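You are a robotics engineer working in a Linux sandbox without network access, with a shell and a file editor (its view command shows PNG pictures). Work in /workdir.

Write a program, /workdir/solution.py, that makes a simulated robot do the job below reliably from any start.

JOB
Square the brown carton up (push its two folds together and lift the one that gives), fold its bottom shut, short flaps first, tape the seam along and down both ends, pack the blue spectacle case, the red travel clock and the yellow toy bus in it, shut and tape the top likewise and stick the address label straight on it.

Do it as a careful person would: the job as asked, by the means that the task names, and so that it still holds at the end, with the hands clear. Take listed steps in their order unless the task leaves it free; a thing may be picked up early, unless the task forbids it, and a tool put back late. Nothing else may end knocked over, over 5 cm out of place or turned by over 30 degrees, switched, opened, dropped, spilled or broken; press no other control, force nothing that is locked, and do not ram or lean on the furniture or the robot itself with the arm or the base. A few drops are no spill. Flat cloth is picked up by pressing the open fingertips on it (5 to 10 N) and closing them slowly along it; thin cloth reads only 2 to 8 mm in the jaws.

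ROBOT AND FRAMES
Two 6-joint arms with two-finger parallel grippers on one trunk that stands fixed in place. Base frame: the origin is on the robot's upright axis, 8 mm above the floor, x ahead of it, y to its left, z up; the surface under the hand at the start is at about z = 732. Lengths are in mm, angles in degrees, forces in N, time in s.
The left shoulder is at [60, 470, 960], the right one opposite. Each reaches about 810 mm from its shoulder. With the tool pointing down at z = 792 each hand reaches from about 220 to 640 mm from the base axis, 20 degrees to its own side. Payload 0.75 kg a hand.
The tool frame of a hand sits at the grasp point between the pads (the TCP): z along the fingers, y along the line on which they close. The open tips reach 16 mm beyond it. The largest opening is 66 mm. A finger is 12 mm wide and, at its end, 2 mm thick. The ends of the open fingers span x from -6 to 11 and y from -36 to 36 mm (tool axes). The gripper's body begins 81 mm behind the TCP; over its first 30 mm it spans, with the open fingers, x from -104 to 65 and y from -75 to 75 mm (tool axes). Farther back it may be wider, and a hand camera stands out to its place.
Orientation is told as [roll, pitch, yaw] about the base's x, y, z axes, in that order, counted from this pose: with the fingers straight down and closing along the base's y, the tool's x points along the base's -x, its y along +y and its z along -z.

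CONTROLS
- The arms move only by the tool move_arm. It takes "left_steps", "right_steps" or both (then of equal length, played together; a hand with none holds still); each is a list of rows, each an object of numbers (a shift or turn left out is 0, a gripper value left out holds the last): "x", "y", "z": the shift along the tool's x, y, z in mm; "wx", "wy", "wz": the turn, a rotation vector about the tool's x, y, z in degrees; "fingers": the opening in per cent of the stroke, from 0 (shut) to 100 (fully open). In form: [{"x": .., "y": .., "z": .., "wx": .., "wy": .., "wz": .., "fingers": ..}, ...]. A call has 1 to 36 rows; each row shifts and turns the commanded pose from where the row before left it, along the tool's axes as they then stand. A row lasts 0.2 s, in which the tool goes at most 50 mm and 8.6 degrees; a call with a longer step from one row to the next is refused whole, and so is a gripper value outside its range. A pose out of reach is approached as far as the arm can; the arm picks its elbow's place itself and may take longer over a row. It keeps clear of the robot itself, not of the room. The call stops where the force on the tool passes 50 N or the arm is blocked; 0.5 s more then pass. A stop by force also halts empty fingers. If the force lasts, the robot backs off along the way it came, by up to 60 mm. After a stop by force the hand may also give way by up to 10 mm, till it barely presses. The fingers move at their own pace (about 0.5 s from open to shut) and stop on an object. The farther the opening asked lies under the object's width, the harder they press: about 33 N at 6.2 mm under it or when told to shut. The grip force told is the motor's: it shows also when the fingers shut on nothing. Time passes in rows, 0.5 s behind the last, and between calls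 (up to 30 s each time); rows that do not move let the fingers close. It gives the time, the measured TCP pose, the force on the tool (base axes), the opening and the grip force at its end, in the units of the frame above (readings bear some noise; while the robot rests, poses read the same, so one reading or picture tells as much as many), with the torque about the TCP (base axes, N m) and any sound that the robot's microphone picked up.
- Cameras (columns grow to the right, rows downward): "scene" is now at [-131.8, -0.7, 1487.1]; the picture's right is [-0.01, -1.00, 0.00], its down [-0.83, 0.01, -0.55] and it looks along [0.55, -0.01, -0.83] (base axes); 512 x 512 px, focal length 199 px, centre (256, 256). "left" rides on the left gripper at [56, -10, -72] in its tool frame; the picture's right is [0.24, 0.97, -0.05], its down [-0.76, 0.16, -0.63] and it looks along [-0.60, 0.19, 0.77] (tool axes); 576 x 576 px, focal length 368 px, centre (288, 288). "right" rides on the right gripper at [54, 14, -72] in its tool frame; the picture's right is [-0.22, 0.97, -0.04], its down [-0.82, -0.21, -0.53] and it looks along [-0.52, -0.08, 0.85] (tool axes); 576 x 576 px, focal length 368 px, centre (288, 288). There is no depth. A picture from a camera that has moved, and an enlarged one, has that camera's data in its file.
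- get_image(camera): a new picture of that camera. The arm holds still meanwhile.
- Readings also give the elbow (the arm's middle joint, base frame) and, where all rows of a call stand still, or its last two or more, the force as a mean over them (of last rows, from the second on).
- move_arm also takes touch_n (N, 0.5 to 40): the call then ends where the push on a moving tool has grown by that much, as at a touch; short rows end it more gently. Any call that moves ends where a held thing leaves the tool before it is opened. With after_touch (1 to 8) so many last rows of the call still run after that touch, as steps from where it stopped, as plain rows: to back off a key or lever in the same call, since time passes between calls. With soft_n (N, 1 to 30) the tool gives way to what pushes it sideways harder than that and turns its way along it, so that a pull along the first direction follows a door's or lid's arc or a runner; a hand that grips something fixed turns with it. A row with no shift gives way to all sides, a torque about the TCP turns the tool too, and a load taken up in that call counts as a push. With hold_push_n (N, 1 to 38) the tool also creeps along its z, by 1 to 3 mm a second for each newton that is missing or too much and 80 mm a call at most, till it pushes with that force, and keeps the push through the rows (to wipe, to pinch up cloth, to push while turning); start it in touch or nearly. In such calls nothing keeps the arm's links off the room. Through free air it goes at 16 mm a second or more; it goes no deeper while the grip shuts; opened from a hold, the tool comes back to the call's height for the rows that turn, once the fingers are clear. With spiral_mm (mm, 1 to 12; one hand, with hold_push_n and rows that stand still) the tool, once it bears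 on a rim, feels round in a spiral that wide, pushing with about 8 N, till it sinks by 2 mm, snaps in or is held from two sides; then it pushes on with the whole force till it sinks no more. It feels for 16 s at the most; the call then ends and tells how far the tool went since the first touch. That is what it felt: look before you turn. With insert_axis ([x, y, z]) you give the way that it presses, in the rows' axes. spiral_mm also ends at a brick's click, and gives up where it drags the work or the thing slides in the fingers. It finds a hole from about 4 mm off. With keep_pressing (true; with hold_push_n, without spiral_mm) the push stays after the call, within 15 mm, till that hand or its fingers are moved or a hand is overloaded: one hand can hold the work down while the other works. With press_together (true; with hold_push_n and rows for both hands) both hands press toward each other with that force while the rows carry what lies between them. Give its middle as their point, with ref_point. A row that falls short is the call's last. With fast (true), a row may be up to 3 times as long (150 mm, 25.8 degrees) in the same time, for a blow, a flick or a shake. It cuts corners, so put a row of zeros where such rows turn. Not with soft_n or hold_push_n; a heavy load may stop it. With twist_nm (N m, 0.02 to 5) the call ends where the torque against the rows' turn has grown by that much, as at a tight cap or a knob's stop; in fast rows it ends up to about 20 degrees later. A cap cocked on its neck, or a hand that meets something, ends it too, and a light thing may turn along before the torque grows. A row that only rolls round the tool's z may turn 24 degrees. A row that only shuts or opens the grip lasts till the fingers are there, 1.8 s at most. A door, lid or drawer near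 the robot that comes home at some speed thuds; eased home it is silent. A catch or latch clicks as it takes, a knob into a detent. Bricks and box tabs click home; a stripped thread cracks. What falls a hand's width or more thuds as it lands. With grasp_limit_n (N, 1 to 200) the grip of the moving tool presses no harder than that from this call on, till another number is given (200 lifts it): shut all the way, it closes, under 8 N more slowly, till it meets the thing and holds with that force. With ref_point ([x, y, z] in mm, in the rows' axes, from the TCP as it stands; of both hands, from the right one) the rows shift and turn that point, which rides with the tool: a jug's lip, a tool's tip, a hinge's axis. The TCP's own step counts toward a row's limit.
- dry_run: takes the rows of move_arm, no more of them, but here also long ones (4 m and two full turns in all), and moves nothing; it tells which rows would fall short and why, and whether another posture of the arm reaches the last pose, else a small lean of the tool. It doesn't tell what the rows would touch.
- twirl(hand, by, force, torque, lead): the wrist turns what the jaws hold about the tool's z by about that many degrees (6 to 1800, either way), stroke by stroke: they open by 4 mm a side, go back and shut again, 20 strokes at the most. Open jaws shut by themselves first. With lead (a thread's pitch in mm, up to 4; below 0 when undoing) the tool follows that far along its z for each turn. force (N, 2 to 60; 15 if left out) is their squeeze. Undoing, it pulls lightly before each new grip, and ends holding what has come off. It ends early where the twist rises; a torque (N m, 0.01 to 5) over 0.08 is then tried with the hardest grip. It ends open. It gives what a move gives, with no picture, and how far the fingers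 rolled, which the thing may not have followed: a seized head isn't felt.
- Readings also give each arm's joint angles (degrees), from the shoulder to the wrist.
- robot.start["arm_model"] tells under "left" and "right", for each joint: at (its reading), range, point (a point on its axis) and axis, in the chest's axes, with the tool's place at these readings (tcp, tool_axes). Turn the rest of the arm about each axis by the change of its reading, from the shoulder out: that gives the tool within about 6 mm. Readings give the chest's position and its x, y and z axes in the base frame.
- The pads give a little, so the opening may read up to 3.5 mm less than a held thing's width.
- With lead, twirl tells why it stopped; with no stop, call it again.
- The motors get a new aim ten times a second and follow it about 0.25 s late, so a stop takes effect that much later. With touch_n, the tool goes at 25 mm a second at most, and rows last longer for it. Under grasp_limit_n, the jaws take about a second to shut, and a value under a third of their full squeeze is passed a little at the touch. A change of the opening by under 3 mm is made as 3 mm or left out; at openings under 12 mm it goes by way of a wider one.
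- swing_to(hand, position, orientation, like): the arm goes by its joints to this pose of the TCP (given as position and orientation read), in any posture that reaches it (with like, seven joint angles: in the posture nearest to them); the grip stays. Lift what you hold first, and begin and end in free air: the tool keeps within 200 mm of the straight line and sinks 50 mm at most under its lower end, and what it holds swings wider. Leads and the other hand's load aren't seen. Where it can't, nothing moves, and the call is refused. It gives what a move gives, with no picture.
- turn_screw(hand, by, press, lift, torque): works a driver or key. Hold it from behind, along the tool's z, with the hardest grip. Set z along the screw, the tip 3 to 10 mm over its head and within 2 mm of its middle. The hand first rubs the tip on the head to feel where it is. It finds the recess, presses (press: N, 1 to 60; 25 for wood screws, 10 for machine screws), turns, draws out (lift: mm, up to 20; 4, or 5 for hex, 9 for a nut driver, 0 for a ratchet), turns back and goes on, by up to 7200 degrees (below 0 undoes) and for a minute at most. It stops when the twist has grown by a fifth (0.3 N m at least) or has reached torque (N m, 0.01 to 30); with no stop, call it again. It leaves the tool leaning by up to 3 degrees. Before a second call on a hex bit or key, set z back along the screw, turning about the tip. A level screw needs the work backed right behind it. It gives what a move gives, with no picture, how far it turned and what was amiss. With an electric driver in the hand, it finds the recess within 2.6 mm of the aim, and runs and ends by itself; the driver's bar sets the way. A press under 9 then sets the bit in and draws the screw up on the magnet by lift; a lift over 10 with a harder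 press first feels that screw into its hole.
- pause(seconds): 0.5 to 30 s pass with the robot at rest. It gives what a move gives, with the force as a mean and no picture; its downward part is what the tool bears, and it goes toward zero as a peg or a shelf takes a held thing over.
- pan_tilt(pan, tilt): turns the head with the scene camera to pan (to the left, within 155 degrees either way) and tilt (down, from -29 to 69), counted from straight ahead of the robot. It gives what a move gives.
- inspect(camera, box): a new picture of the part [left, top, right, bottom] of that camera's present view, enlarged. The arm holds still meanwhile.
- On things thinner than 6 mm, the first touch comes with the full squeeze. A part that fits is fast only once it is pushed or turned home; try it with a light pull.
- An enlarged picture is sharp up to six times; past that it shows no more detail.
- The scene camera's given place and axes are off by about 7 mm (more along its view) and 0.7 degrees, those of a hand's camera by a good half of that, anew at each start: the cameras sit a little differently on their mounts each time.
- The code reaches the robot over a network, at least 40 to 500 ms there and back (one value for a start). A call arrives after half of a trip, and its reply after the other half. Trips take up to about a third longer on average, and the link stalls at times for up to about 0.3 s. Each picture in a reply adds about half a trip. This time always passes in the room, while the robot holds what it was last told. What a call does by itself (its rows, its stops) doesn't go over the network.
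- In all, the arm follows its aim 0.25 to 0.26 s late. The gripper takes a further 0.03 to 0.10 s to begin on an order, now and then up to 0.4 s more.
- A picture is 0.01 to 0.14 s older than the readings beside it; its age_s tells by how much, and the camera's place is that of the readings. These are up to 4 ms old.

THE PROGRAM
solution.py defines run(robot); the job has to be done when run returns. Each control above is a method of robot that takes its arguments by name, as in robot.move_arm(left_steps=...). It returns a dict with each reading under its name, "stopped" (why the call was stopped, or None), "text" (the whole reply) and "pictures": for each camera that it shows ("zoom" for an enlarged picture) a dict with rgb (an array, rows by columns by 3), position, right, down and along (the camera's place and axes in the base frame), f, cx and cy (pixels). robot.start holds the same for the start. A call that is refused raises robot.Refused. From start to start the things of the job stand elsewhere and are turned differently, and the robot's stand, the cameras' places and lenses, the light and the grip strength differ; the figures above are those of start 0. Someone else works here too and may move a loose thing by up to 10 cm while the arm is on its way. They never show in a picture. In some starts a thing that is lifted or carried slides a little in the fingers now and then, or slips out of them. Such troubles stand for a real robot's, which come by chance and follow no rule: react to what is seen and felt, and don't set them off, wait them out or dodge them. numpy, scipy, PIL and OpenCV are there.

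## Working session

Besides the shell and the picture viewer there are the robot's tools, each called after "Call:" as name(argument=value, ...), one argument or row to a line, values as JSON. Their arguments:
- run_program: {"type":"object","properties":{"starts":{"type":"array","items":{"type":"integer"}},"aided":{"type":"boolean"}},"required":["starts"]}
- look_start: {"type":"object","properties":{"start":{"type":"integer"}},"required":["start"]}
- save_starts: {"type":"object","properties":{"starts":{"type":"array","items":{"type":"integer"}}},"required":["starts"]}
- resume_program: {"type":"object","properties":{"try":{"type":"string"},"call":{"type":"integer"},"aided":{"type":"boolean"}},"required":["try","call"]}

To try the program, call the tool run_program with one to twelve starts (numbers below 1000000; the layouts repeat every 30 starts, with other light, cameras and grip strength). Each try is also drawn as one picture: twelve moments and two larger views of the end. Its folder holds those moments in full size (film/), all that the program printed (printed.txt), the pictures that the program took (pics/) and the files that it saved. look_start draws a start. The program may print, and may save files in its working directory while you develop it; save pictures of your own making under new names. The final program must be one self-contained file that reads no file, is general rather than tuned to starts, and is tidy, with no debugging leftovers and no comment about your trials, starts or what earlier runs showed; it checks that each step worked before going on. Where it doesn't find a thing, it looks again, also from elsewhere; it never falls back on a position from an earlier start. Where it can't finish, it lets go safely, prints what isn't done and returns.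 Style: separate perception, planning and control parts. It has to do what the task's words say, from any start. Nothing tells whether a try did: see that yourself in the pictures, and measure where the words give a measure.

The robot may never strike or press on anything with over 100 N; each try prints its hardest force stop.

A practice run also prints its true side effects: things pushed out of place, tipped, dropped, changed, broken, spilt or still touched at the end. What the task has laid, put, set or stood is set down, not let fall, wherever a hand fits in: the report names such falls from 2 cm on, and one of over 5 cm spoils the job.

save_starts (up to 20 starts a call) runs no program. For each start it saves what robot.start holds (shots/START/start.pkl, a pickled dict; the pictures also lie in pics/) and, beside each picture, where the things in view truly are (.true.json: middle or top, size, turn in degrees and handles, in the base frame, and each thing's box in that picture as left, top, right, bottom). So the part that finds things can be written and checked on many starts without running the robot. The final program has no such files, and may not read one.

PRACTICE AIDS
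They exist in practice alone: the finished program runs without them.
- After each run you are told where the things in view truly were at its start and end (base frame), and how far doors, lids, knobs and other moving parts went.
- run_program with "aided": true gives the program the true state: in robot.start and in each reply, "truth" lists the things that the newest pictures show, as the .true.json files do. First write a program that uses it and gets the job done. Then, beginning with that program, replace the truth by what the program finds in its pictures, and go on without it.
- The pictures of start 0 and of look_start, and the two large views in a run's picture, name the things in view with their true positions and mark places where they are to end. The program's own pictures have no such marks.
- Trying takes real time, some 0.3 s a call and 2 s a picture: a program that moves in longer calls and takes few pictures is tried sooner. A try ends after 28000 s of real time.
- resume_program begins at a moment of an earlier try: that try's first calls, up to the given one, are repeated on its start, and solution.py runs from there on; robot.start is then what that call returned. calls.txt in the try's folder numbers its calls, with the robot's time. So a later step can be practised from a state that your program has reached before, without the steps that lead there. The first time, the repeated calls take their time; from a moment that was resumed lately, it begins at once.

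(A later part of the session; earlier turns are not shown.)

```bash
cd /workdir; ls runs | tail -20; wc -l src/*.py
```

```text
061_start29
062_start29
063_start29
064_start29
065_start29
066_start29
067_start29
068_start29
069_start1
069_start15
069_start18
069_start20
069_start21
069_start22
069_start24
069_start26
069_start27
069_start6
069_start8
069_start9
   158 src/a_geom.py
   172 src/b_robot.py
   170 src/c_picture.py
   162 src/d_match.py
   138 src/e_things.py
   129 src/f_carton.py
   168 src/g_scene.py
   126 src/h_plan.py
   212 src/i_plan_steps.py
   258 src/j_plan_flaps.py
    99 src/k_plan_pack.py
   172 src/m_control.py
   257 src/n_hands.py
   116 src/p_job.py
   126 src/q_job.py
   243 src/r_job.py
    13 src/y_main.py
    90 src/z_dev.py
  2809 total
```

```bash
cd /workdir; cat src/p_job.py
```

```text
# ======================================================================================
# The job
# ======================================================================================

class Squaring(Worker):
    """Opening the flat carton into a square tube."""

    def find_lying_carton(self):
        """Find the carton, however far it is open."""
        carton = self.find_carton(self.scene.carton, shear=90)
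        return self.find_carton(carton._replace(corner=FLAT), shear=0) if FLAT < carton.corner < 7 else carton

    def slide_flat_carton(self, place):
        """With both hands, or a part of the way with the right hand where the left cannot reach."""
        carton, boxes = self.scene.carton, self.scene.boxes()
        plans, other_hand = {}, []
        for side in SIDES:
            plans[side] = plan_drag(side, dragged_at(carton, side), dragged_at(place, side), boxes + other_hand)
            other_hand = [box for pose in plans[side].option or [] for box in hand_boxes(pose)]
        if plans['left'].slack < 0.5:
            place = carton._replace(base=carton.base.toward(place.base, 0.7))
            spots = [dragged_at(each, 'left').toward(dragged_at(each), 0.6) for each in (carton, place)]
            plans = {'right': plan_drag('right', *spots, boxes)}
        if not plans['right']:
            raise Trouble('the flat carton is out of reach')
        self.drag({side: plan.option for side, plan in plans.items()})
        self.scene.carton = place

    def make_room(self):
        """Bring the flat carton to where both hands can open it, with what is in the way put aside."""
        for _ in range(9):
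            carton = self.find_lying_carton()
            place, in_the_way = plan_flat_place(self.scene)
            log('room', f0([*(dragged_at(place).p - dragged_at(carton).p)[:2], place.base.yaw - carton.base.yaw]), *[k.name.split()[1] for k in in_the_way])
            if in_the_way:
                self.put_aside(in_the_way[0])
            elif place is not carton:
                self.slide_flat_carton(place)
            else:
                return carton
        raise Trouble('the flat carton does not come to where it can be opened')

    def press_folds(self, grips, carton, corners, force, down=0.0, step=10):
        """Lead the folds through some shapes of the carton while pushing them together.

        Till the carton is half open, the left fingertips also bear on the table."""
        goals = {side: [] for side in grips}
        for corner in corners:
            shape = carton._replace(corner=max(corner, carton.corner))
            push = force * shape.tube.R @ unit(LENGTH * EX + WIDTH * shape.across)
            pushes = {'left': push * (1, 1, 0) - 8 * UP * (corner < HALF_OPEN), 'right': -push - down * UP}
            for side, grip in grips.items():
                goals[side].append(Goal(grip.pose(shape), None, pushes[side]))
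        if not self.rig.move(step=step, rest=1, **goals):
            raise Mishap('the hands were stopped at the folds')

    def take_folds(self, grips, carton):
        """Feel for the table beside both folds, and slide the carton up against the left fingertips."""
        poses = {side: grip.pose(carton, 6, -6) for side, grip in grips.items()}
        self.rig.move(step=6, rest=1, **{side: [pose, Goal(pose, None, -4 * UP)] for side, pose in poses.items()})
        edges = {side: grip.edge(self.arms[side].pose) for side, grip in grips.items()}
        rises = {side: max(edges[side][2] - grip.edge(poses[side])[2], -3) for side, grip in grips.items()}
        if max(rises.values()) > 5:
            raise Mishap('a finger came down on the carton')
        grips = {side: grip._replace(rise=rises[side]) for side, grip in grips.items()}
        slid = carton._replace(base=carton.base @ upright(carton.base.local(edges['left'])[0], 0, 0, 0))
        self.rig.move(step=3, right=[grips['right'].pose(carton, 6), grips['right'].pose(slid, -2)])
        self.press_folds(grips, slid, [FLAT], 6, step=4)
        return grips, slid

    def open_folds(self, grips, carton):
        """Push the folds together and lift the right one, harder and harder till it gives."""
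        def span():
            return norm(np.subtract(*(grip.edge(self.arms[side].pose) for side, grip in grips.items())))

        for force in range(14, 36, 5):
            self.press_folds(grips, carton, [15], force, step=6)
            self.press_folds(grips, carton, [42], 9)
            log('span', force, round(span(), 1))
            if self.arms['left'].shortfall[2] < -4:
                break
            if span() < LENGTH + WIDTH - 17:
                return
        self.press_folds(grips, carton, [FLAT], 5)
        self.rig.move(step=10, **{side: [grip.pose(carton, 5, 3), grip.pose(carton, 10, 60)]
                                  for side, grip in grips.items()})
        raise Mishap('the folds do not give')

    def overbend(self, grips, carton):
        """Carry the right fold on, far past square, since the creases spring back."""
        right = {'right': grips['right']}
        backed = {'left': BACKSTOP, **right}
        self.press_folds({'left': BACKSTOP._replace(lean=grips['left'].lean), **right}, carton, [HALF_OPEN], 7)
        carton = plan_bending_place(self.scene, carton, grips['right'], self.scene.boxes()).option or carton
        self.scene.carton = carton._replace(corner=80.0)
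        self.press_folds(backed, carton, (HALF_OPEN, 75, PAST_SQUARE), 7, down=2)
        self.press_folds(backed, carton, [PAST_SQUARE], 5, down=14)
        self.rig.move(left=[BACKSTOP.pose(carton, *away) for away in ((5, 20), (20, 100), (110, 140))])
        self.press_folds(right, carton, (105, 120, OVERBENT), 4, down=12)
        self.rig.move(step=10, right=[grips['right'].pose(carton._replace(corner=corner), 0, up)
                                      for corner, up in ((125, 0), (110, 0), (95, 3), (85, 10), (85, 70))])

    @persistent
    def square_up(self):
        planned = self.make_room()
        grips = plan_opening(planned, self.scene.boxes()).option
        self.travel_both({side: Goal(grip.pose(planned, 12, 35), FOLD_WIDTHS[side]) for side, grip in grips.items()})
        carton = self.find_carton(planned, shear=0)
        self.check_unmoved(carton.base, planned.base)
        grips, carton = self.take_folds(grips, carton)
        self.open_folds(grips, carton)
        self.overbend(grips, carton)
        if self.find_lying_carton().corner < 70:
            raise Mishap('the carton does not stay square')
```

```bash
cd /workdir; cat src/i_plan_steps.py
```

```text
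# ======================================================================================
# Planning: where the hands go in each step
# ======================================================================================

PARKED = {'left': tip_pose((250, 440, 1030), tool_axes(0, 10)),
          'right': tip_pose((270, -530, 1110), tool_axes(-15, 30))}
# Fingertips (x, y, z, facing, lean, roll) of the left and the right hand as they are shown to the camera.
SHOWN = [((400, 120, 880, 120, 20, 120), (360, -180, 880, 90, 20, 130)),
         ((330, 90, 880, 180, 20, 170), (320, -370, 880, 90, 20, 140)),
         ((300, -80, 880, -90, 40, -130), (300, -480, 880, 60, 40, 130)),
         ((250, 50, 1000, -150, 60, -170), (320, -200, 1000, 120, 20, 150)),
         ((390, 140, 880, -120, 40, -150), (250, -80, 1000, 90, 60, 140)),
         ((240, 190, 1000, -90, 20, -130), (350, -90, 880, 90, 40, 130)),
         ((300, 250, 880, -90, 40, -140), (260, -130, 1000, -120, 20, -120)),
         ((300, -60, 880, -90, 40, -130), (310, -510, 880, -120, 0, -70))]


def choose_place(scene, options, slacks):
    """The first good place for the carton, and the items that have to be put aside for it.

    slacks(place, boxes) yields what has to hold. The first option is where the carton is, for which less will do."""
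    def best(places, but):
        slack = least(functools.partial(slacks, boxes=scene.boxes(but)))
        return best_of(places, lambda place: slack(place) / (0.35 if place is options[0] else 0.8))

    free = best(options, ITEMS)
    if not free:
        raise Trouble('there is no room to work on the table')
    as_it_is = best(options, ())
    if as_it_is.slack >= min(free.slack, 0.8):
        return as_it_is.option, []
    return free.option, [kind for kind in ITEMS if best([free.option], set(ITEMS) - {kind}).slack < min(free.slack, 1)]


def from_above(pose):
    return [pose.shifted(65 * UP), pose]


def plan_touch(scene, side, near):
    """A pose with the shut fingers on a free spot of the table."""
    places = scene.places(near, 200, 25)
    places = places[scene.edge_distance(places) > 50]
    room = Room(side, scene.boxes() + [scene.carton.box], 0)
    return room.choose(([tip_pose(place, tool_axes(-45 * SIDES[side], 5))]
                        for place in sorted(places, key=lambda place: norm(place[:2] - near))), 35)


class FoldGrip(namedtuple('FoldGrip', 'side lean roll rise', defaults=[0.0])):
    """The upper edges of the fingertips, set into one of the lying carton's two folds or a little higher."""

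    def edge(self, tool):
        return tool.at((8.2 if self.roll else -1.7, 0, TIP[2]))

    def pose(self, carton, back=0.0, up=0.0):
        """The tool's pose at the fold, or back and up from it; never lower than with the fingertips on the table."""
        sign = SIDES[self.side]
        spot = carton.tube.at(-sign * (LENGTH * EX + WIDTH * carton.across) / 2) + carton.base.R @ (-sign * back, 0, up)
        spot[2] = max(spot[2], carton.base.p[2] + 10 * sin(self.lean)) + self.rise
        axes = tool_axes(carton.base.yaw + 90 - 90 * sign, self.lean, self.roll)
        return Pose(spot - self.edge(Pose(np.zeros(3), axes)), axes)


FOLD_GRIPS = {'left': [FoldGrip('left', lean, 0) for lean in (27, 25, 30)],
              'right': [FoldGrip('right', 20, 180), FoldGrip('right', 28, 0), FoldGrip('right', 15, 180)]}
FOLD_WIDTHS = {'left': 14, 'right': 44}
BACKSTOP = FoldGrip('left', 40, 0, 6)
HALF_OPEN, PAST_SQUARE, OVERBENT = 60.0, 91.0, 135.0


def plan_opening(carton, boxes):
    """How each hand takes its fold of the lying carton."""
    shapes = [carton._replace(corner=corner) for corner in (carton.corner, 35, HALF_OPEN)]
    grips, slack = {}, 1.0
    for side, options in FOLD_GRIPS.items():
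        room = Room(side, boxes, FOLD_WIDTHS[side])
        choice = best_of(options, lambda grip: room.slack([grip.pose(carton, 10), *map(grip.pose, shapes)]))
        if not choice:
            return choice
        grips[side], slack = choice.option, min(slack, choice.slack)
    return Choice(grips, min(slack, Blocks([ROBOT_PLATE]).gaps(shapes[1].outline()).min() / 20 - 0.4))


@functools.lru_cache(maxsize=None)
def sites(table):
    """Places for the standing carton within reach of both hands, the best first."""
    return [upright(400 + x, y - 125, table, yaw - 40)
            for x, y, yaw in around(either_way(80, 20), either_way(80, 20), either_way(18, 6))]


def plan_lift_by_flap(carton, site, boxes):
    """Poses in which the right hand nears the lying carton's upper flap, pinches it, lifts it and stands it up."""
    def way(turn, tilt, roll):
        def pinch(shape, tilt=0):
            hinge = shape.hinge(BACK)
            return tip_pose(hinge.at((0, -2 - tilt / 4, 26)), hinge.R @ rot_x(tilt) @ tool_axes(0, 0, roll) @ rot_y(turn))

        grasp, down = pinch(carton, tilt), pinch(carton._replace(base=site, lying=False))
        return [grasp.shifted(carton.tube.R @ (0, 0, 60)), grasp, pinch(carton, 10).shifted(130 * UP),
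                down.shifted(36 * UP), down]

    return Room('right', boxes, 50).choose(way(*values) for values in around(either_way(30, 15), (25, 35), (0, 180)))


def plan_bending_place(scene, carton, right, boxes):
    """The carton moved to where there is room to bend it past square and to pick it up."""
    rooms, site = {side: Room(side, boxes, FOLD_WIDTHS[side]) for side in SIDES}, sites(scene.table)[0]

    def slacks(moved):
        shapes = [moved._replace(corner=corner) for corner in (HALF_OPEN, PAST_SQUARE, OVERBENT)]
        yield rooms['left'].slack([BACKSTOP.pose(moved)])
        yield scene.edge_distance(moved.middle) / 50 - 1.2
        yield rooms['left'].blocks.gaps(np.vstack([shape.outline() for shape in shapes])).min() / 12
        yield rooms['right'].slack([right.pose(shape) for shape in shapes])
        yield plan_lift_by_flap(shapes[1], site, boxes).slack

    return best_of((carton._replace(base=carton.base @ upright(x, y, 0, turn)) for x, y, turn in
                    around((0, 30, 60, 90), either_way(25, 25), either_way(12, 12))), least(slacks))


def plan_flat_place(scene):
    """Where the flat carton can be opened, as near as may be to where it lies."""
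    carton, start = scene.carton, dragged_at(scene.carton)
    points = start.local(carton.outline())

    def slacks(moved, boxes):
        blocks = Blocks(boxes)
        yield Kinematics('left').margin(Kinematics('left').inverse(FOLD_GRIPS['left'][-1].pose(moved))) / 12
        yield scene.edge_distance(moved.base.at([(0, 0, 0), (LENGTH + WIDTH, 0, 0)])).min() / 40 - 1.5
        needed = np.minimum(blocks.gaps(start.at(points)) - 3, 10)
        yield all((blocks.gaps(start.toward(dragged_at(moved), share).at(points)) >= needed).all()
                  for share in (1, 0.5, 0.75, 0.25))
        opening = plan_opening(moved, boxes)
        yield opening.slack - 0.1
        yield plan_bending_place(scene, moved, opening.option['right'], boxes).slack

    options = [carton._replace(base=upright(x, y, scene.table, yaw))
               for x, y, yaw in grid(range(300, 460, 20), range(-180, 130, 30), range(-110, -45, 10))]
    options.sort(key=lambda moved: np.dot(start.gap(dragged_at(moved)), (1, 3)))
    return choose_place(scene, [carton] + options, slacks)


def dragged_at(carton, side='right'):
    return carton.base @ upright(30 if side == 'left' else LENGTH - 15, 0, 9, 0)


def plan_drag(side, start, end, boxes):
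    """Poses for a hand that comes down on something, slides it from frame to frame under its fingertips and rises."""
    radial = heading((start.p + end.p) / 2 - Kinematics(side).shoulder)
    spots = [start.p + 30 * UP, *np.linspace(start.p, end.p, 4), end.p + 25 * UP]
    return Room(side, boxes, 0).choose([tip_pose(spot, tool_axes(radial - SIDES[side] * turn, lean, roll)) for spot in spots]
                                       for lean, turn, roll in around((20, 30, 10, 40, 50), (30, 0, -30), (0, 60, -60)))


def item_grasp(thing, lean, cant=0.0):
    """The tool's pose, in an item's frame, that takes it across its width."""
    axes = rot_x(cant) @ tool_axes(0, lean)
    height = max({CASE: 11.0, BUS: 20.0, CLOCK: 6.0}[thing.kind], 3 + 35 * abs(sin(cant)) + 5 * abs(sin(lean)))
    return tip_pose(height * UP + 9 * axes[:, 2] * (1, 1, 0), axes)


def plan_item_grasp(scene, thing):
    """Any grasp, in the item's frame, with which the left hand can pick it up."""
    room = Room('left', scene.boxes(but=[thing.kind]) + [scene.carton.box, scene.top(12)])
    grasps = (thing.pose.inverse() @ alike.pose @ item_grasp(thing, *tilt)
              for tilt in around(either_way(40, 10), either_way(10, 10)) for alike in thing.turns())
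    return best_of(grasps, lambda grasp: room.slack(from_above(thing.pose @ grasp), 6))


def resting_slacks(scene, thing, gap):
    """What has to hold for an item to lie on the table, apart from the rest and in view."""
    blocks, points = Blocks(scene.boxes(but=[thing.kind]) + [scene.carton.box]), edge_points(thing.box.corners())
    yield scene.edge_distance(points).min() / 30 - 0.5
    yield blocks.gaps(points).min() / gap - 0.8
    yield blocks.hide(EYE, points).mean() < 0.2


def plan_aside(scene, thing):
    """A grasp for the left hand, and a free place for the item well away from the work."""
    grasp = plan_item_grasp(scene, thing)
    if not grasp:
        return grasp
    room = Room('left', scene.boxes(but=[thing.kind]) + [scene.carton.box, scene.top(12)])

    def slacks(moved):
        yield from resting_slacks(scene, moved, 25)
        yield room.slack(from_above(moved.pose @ grasp.option))
        yield max(room.slack(from_above(alike.pose @ item_grasp(thing, 25))) for alike in moved.turns())

    places = sorted(scene.places((380, 300), 200, 25), key=lambda place: norm(place[:2] - (360, 330)))
    moved = best_of((thing._replace(pose=upright(*place, thing.pose.yaw + turn))
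                     for place in places for turn in either_way(60, 30)), least(slacks))
    return moved and Choice((grasp.option, moved.option.pose), min(grasp.slack, moved.slack))


def plan_pull(scene, thing):
    """Where an item that cannot be picked up is to be slid, and the left hand's poses for that."""
    boxes = scene.boxes(but=[thing.kind]) + [scene.carton.box]
    blocks, points = Blocks(boxes), edge_points(thing.box.corners())
    top, needed = thing.pose.shifted(thing.size * UP), np.minimum(blocks.gaps(points) - 2, 10)

    def slacks(shift):
        moved = thing._replace(pose=thing.pose.shifted(shift))
        yield from resting_slacks(scene, moved, 15)
        yield all((blocks.gaps(points + share * shift) >= needed).all() for share in (0.2, 0.4, 0.6, 0.8))
        yield plan_drag('left', top, top.shifted(shift), boxes).slack
        yield plan_item_grasp(scene, moved._replace(pose=moved.pose.shifted(-12 * unit(shift)))).slack

    shift = best_of((rot_z(way) @ EX * far for far in (60, 100, 140, 190) for way in range(0, 360, 20)), least(slacks))
    return shift and shift._replace(option=(thing.pose.shifted(shift.option),
                                            plan_drag('left', top, top.shifted(shift.option), boxes).option))
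```

```bash
cd /workdir; cat src/m_control.py src/z_dev.py; cat dev/s.sh; cat build.py
```

```text
# ======================================================================================
# Control
# ======================================================================================

class Arm(Kinematics):
    """What is known of one arm: its readings, where it is meant to be, and the command that holds it there."""

    def __init__(self, side, calibration, reply):
        super().__init__(side)
        self.calibration, self.load = calibration, NO_LOAD
        self.read(reply)
        self.forget_command()
        self.opening = self.width

    def read(self, reply):
        turn = Rotation.from_euler('xyz', reply[self.side + '_orientation'], degrees=True).as_matrix()
        reading = Pose(vec(*reply[self.side + '_position']), turn @ TOOL_DOWN)
        self.q_read = self.inverse(reading, np.delete(reply[self.side + '_joint angles'], 2))
        self.width = reply[self.side + '_gripper_width']
        self.force = vec(*reply[self.side + '_force'])

    def forget_command(self):
        """After a stop the command is only roughly known, till the next swing sets it anew."""
        self.command, self.sure = self.forward(self.q_read), False
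        self.q_aim, self.moving, self.push = self.q_read, np.zeros(6), NO_PUSH

    @property
    def zeros(self):
        return self.calibration.joints(self.side)

    @property
    def q(self):
        return self.q_read + self.zeros

    @property
    def pose(self):
        return self.forward(self.q)

    @property
    def tip(self):
        return self.pose.at(TIP)

    @property
    def aim(self):
        return self.forward(self.q_aim + self.zeros)

    @property
    def shortfall(self):
        """The way from the fingertips to where they are meant to be."""
        return self.aim.at(TIP) - self.tip

    def solids(self):
        return hand_solids(self.pose, self.width) + [link.corners() for link in self.links(self.q)]

    def boxes(self):
        return hand_boxes(self.pose) + self.links(self.q) + self.load.placed(self.pose)

    def command_for(self, pose, push, moving):
        q = self.inverse(pose, self.q_aim) - self.zeros
        return self.forward(q + self.lead(q, moving, push, self.load))

    def next_row(self, pose, width, push):
        q = self.inverse(pose, self.q_aim) - self.zeros
        self.moving = np.clip(self.moving + (q - self.q_aim) / 0.15, -1, 1)
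        command = self.command_for(pose, push, self.moving)
        step = self.command.inverse() @ command
        shift, turn = step.p, to_rotvec(step.R)
        shift, turn = shift / max(1.0, norm(shift) / 49), turn / max(1.0, norm(turn) / 8.4)
        self.command, self.q_aim, self.push = self.command @ Pose(shift, from_rotvec(turn)), q, push
        row = dict(zip(('x', 'y', 'z', 'wx', 'wy', 'wz'), np.round((*shift, *turn), 4).tolist()))
        if width is not None:
            self.opening, row['fingers'] = width, float(np.clip(100 * width / WIDEST, 0, 100))
        return row


class Rig:
    """The robot's controls, with the sag and the friction of the soft joints allowed for."""

    def __init__(self, robot):
        self.robot = robot
        self.calibration = Calibration()
        self.arms = {side: Arm(side, self.calibration, robot.start) for side in SIDES}
        self.wide_view = None
        self.heard = []

    def _take(self, reply):
        for arm in self.arms.values():
            arm.read(reply)
        self.heard += re.findall(r'\w+', ' '.join(re.findall(r'heard: (.*)', reply['text'])))
        return reply

    def _rows(self, goals, step, turn):
        """Rows that take the hands through their goals side by side."""
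        rows = {side: [] for side in goals}
        for index in range(max(map(len, goals.values()))):
            legs, count = [], 1
            for side, own in goals.items():
                arm, goal = self.arms[side], own[min(index, len(own) - 1)]
                end = goal._replace(pose=goal.pose or arm.aim)
                legs.append((arm, Goal(arm.aim, arm.opening, arm.push), end))
                distance, angle = arm.command.gap(arm.command_for(end.pose, end.push, arm.moving))
                count = max(count, int(np.ceil(max(distance / step, angle / turn))))
            for share in np.arange(1, count + 1) / count:
                for arm, start, end in legs:
                    rows[arm.side].append(arm.next_row(*start.toward(end, share)))
        return rows

    def move(self, step=36.0, turn=7.0, rest=0, **goals):
        """Lead one hand or both (left=..., right=...) through poses or goals; False if that was stopped."""
        goals = {side: as_goals(way) for side, way in goals.items()}
        rows = {side: own + [{'x': 0.0}] * rest for side, own in self._rows(goals, step, turn).items()}
        for first in range(0, len(next(iter(rows.values()))), 36):
            part = {side + '_steps': own[first:first + 36] for side, own in rows.items()}
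            reply = self._take(self.robot.move_arm(**part))
            if reply['stopped']:
                for side in SIDES if 'measured one' in reply['stopped'] else goals:
                    self.arms[side].forget_command()
                return False
            for side in goals:
                self.arms[side].sure &= side + ' hand out of reach' not in reply['text']
        return True

    def grip(self, **widths):
        """Set the jaws of one hand or both, with the arms at rest."""
        return self.move(rest=2, **{side: Goal(None, width, self.arms[side].push) for side, width in widths.items()})

    def swing(self, side, pose):
        """Go to a pose in free air by the robot's own means, which also sets the command anew."""
        arm = self.arms[side]
        q = arm.inverse(pose) - arm.zeros
        moving = np.clip(q - arm.q_read, -1, 1)
        command = arm.forward(q + arm.lead(q, moving, NO_PUSH, arm.load))
        orientation = Rotation.from_matrix(command.R @ TOOL_DOWN).as_euler('xyz', degrees=True)
        try:
            reply = self._take(self.robot.swing_to(hand=side, position=command.p.tolist(),
                                                   orientation=orientation.tolist(), like=np.insert(q, 2, 0).tolist()))
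        except self.robot.Refused:
            return False
        arm.forget_command()
        if not reply['stopped']:
            arm.command, arm.sure, arm.q_aim, arm.moving = command, True, q, moving
        return arm.sure

    def turn_head(self, pan, tilt):
        self._take(self.robot.pan_tilt(pan=pan, tilt=tilt))
        self._take(self.robot.pause(seconds=0.5))
        self.wide_view = Picture.from_reply(self.robot.get_image(camera='scene')['pictures']['scene'])

    def raw_view(self, point, reach):
        """An enlarged picture of what lies within some mm of a point, with the camera as it is told."""
        size = self.wide_view.rgb.shape[0]
        half = int(np.clip(reach * self.wide_view.scale(point), 30, size / 2))
        left, top = np.clip(self.wide_view.project(point).astype(int) - half, 0, size - 2 * half).tolist()
        reply = self.robot.inspect(camera='scene', box=[left, top, left + 2 * half, top + 2 * half])
        return Picture.from_reply(reply['pictures']['zoom'])

    def view(self, point, reach):
        """The same with the calibrated camera, and the mask of what the robot itself hides."""
        picture = self.raw_view(point, reach).corrected(self.calibration.camera)
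        solids = [solid for arm in self.arms.values() for solid in arm.solids()]
        plate = Box(ROBOT_PLATE.pose, vec(-60, *ROBOT_PLATE.low[1:]), ROBOT_PLATE.high)
        picture.hidden = picture.cover(solids + [plate.corners()], 4 * picture.scale(point))
        return picture

    def hand_view(self, side):
        """A picture from a hand's camera, likewise."""
        arm, picture = self.arms[side], Picture.from_reply(self.robot.get_image(camera=side)['pictures'][side])
        picture.camera = arm.pose @ arm.forward(arm.q_read).inverse() @ picture.camera
        picture.hidden = picture.cover(hand_solids(arm.pose, arm.width)[:2], 15)
        return picture




# ------------------------------------------------------------------ development harness
import pickle, json, base64, time, sys, zlib
from PIL import Image
LOG=open('log.txt','w',buffering=1)
def f1(v): return np.round(np.asarray(v, float), 1).tolist()
def f0(v): return np.round(np.asarray(v, float)).astype(int).tolist()
_print=print
def log(*a): _print(*a,file=LOG)
def print(*a): log('PRINT',*a); _print(*a)
def plain(o):
    return pickle.dumps(o)
class Spy:
    def __init__(s,robot,n=0):
        s.r=robot; s.n=n; s.start=robot.start; s.Refused=robot.Refused; s.T={}; s.t=robot.start.get('clock',0); s.fresh={}
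    def __getattr__(s,name):
        def call(**k):
            try: r=getattr(s.r,name)(**k)
            except s.Refused as e:
                s.n+=1; log(f'#{s.n} REFUSED',name,e); raise
            s.n+=1; s.t=r.get('clock',s.t)
            t=r.get('truth') or []
            if r.get('pictures'):
                s.fresh={x['name']:x for x in (t['things'] if isinstance(t,dict) else t)}; s.T.update(s.fresh)
            extra=[l for l in r['text'].split('\n') if 'reach' in l or 'heard' in l]
            if r['stopped'] or extra: log(f'#{s.n} !!',name,(r['stopped'] or '')[:150],[e[:170] for e in extra])
            return r
        return call
def short(n): return ''.join(w[0] for w in n.split()[2:])
def truth_line(T):
    c=T.get('brown carton',{})
    return ' '.join(f"{short(n)}={t['now']:.0f}" for n,t in sorted(T.items()) if 'now' in t and abs(t['now'])>1.5)+f" {c.get('centre','')} {c.get('yaw','')} {c.get('tilt','')}"
def save_pic(rig,p,tag):
    name=f'p{rig.robot.n:03d}_{tag}'
    Image.fromarray(p.rgb).save(name+'.png')
    pickle.dump(dict(cam=tuple(p.camera),f=p.focal,c=p.centre,hidden=np.packbits(p.hidden) if getattr(p,'hidden',None) is not None else None,truth=rig.robot.fresh,table=rig.calibration.table,errors=rig.calibration.errors,
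        arms={h:(a.q_read,a.width) for h,a in rig.arms.items()}),open(name+'.pkl','wb'))
_raw,_view,_move=Rig.raw_view,Rig.view,Rig.move
def _raw2(s,*a):
    p=_raw(s,*a)
    if sys._getframe(1).f_code.co_name!='view': save_pic(s,p,'raw')
    return p
def _view2(s,*a):
    dump(JOB,s.robot.n)
    p=_view(s,*a); f=sys._getframe(1); tag=f.f_code.co_name.strip('<>_'); save_pic(s,p,tag); log(f'#{s.robot.n} t={s.robot.t:.0f} view {tag}<{f.f_back.f_code.co_name}',truth_line(s.robot.fresh)); return p
def _move2(s,*a,**k):
    ok=_move(s,*a,**k); f=sys._getframe(1)
    if f.f_code.co_name in ('grip','shift'): f=f.f_back
    if f.f_code.co_name!='travel' or max(norm(x.shortfall) for h,x in s.arms.items() if h in k)>8:
        log(f'#{s.robot.n} {f.f_code.co_name}',*[f"{h[0].upper()} {f0(x.tip)} sf{f0(x.shortfall)} F{f0(x.force)} w{x.width:.0f}".replace(', ',',') for h,x in s.arms.items() if h in k])
    return ok
_hv=Rig.hand_view
def _hv2(s,side):
    dump(JOB,s.robot.n); p=_hv(s,side); save_pic(s,p,'hand'); log(f'#{s.robot.n} hand view'); return p
Rig.hand_view=_hv2
_view2.__name__='view'
Rig.raw_view,Rig.view,Rig.move=_raw2,_view2,_move2

class _P(pickle.Pickler):
    def persistent_id(s,o):
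        if isinstance(o,Spy): return 'robot'
        if isinstance(o,Kind) or (isinstance(o,type) and globals().get(o.__name__) is o): return next(k for k,v in globals().items() if v is o)
class _U(pickle.Unpickler):
    def persistent_load(s,k): return s.spy if k=='robot' else globals()[k]
def dump(job,name):
    job.rig.wide_view.rgb=job.rig.wide_view.rgb[:,:1]*0
    with open(f'cp_{name}.pkl','wb') as f: _P(f).dump((job.rig.robot.n,job.__dict__))
def checkpoint(job,name):
    dump(job,name)
    log(f'== {name} done #{job.rig.robot.n} t={job.rig.robot.t:.0f}')
_look=Scene.look_at_carton; _quality=Edges.quality
def _quality2(s,l):
    r=_quality(s,l); s.last=r; Edges.last=r; return r
def _look2(s,*a,**k):
    c=_look(s,*a,**k); pickle.dump([[tuple(x.base),*x[1:]] for x in (a[0],c or a[0])]+[k],open(f'p{s.view.__self__.robot.n:03d}.fit','wb'))
    log('  carton q=%.2f len=%.0f'%Edges.last,*((f0(c.panels()[0].corners().mean(0)),'yaw %.1f corner %.1f'%(c.base.yaw,c.corner),f0(c.flaps)) if c else ('NONE',))); return c
Scene.look_at_carton=_look2; Edges.quality=_quality2
def run(robot):
    import io, traceback
    global JOB
    spy=Spy(robot); job=JOB=Job(spy)
    if STATE:
        u=_U(io.BytesIO(zlib.decompress(base64.b64decode(STATE)))); u.spy=spy; spy.n,d=u.load(); job.__dict__.update(d)
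        for a in job.arms.values(): a.__dict__.setdefault('opening',a.width)
    for name in DEV_STEPS:
        try: (getattr(job,name) if hasattr(job,name) else lambda: globals()[name](job))()
        except Exception as e:
            log(traceback.format_exc()); print('FAILED',name,f'#{spy.n}',repr(e)[:150]); break
        checkpoint(job,name)
#!/bin/bash
# short log without the truth's angles
bash /workdir/dev/l.sh "$@" | sed 's/ [a-z]*f=[-0-9]*//g; s/ [a-z]w=[0-9]*//g; s/<<lambda>//; s/colours_in<//' | grep -v '^  File'
"""build.py final | build.py step,step,... [RUN CHECKPOINT] [extra.py]"""
import sys,glob,zlib,base64,re
a=sys.argv[1:]; extra=''.join(open(x).read() for x in a if x.endswith('.py')); a=[x for x in a if not x.endswith('.py')]
s=''.join(open(f).read() for f in sorted(glob.glob('/workdir/src/[a-y]_*.py')))
if a[0]!='final':
    st=''
    if len(a)>1:
        d=glob.glob(f'/workdir/runs/{a[1]}')[0]; st=base64.b64encode(zlib.compress(open(f'{d}/cp_{a[2]}.pkl','rb').read())).decode()
        print(d,re.findall(f'== {a[2]} done (#\\d+)',open(d+'/log.txt').read()))
    s+=open('/workdir/src/z_dev.py').read()+extra+f'\nSTATE={st!r}\n'
    if ':' in a[0]:
        lo,hi=a[0].split(':'); s+=f'_N=[n for n,_ in Job.STEPS]\nDEV_STEPS=_N[_N.index({lo!r}) if {lo!r} else 0:_N.index({hi!r})+1 if {hi!r} else None]\n'
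    else: s+=f'DEV_STEPS={a[0].split(",")!r}\n'
open('/workdir/solution.py','w').write(s.rstrip()+'\n'); compile(s,'solution.py','exec')
```

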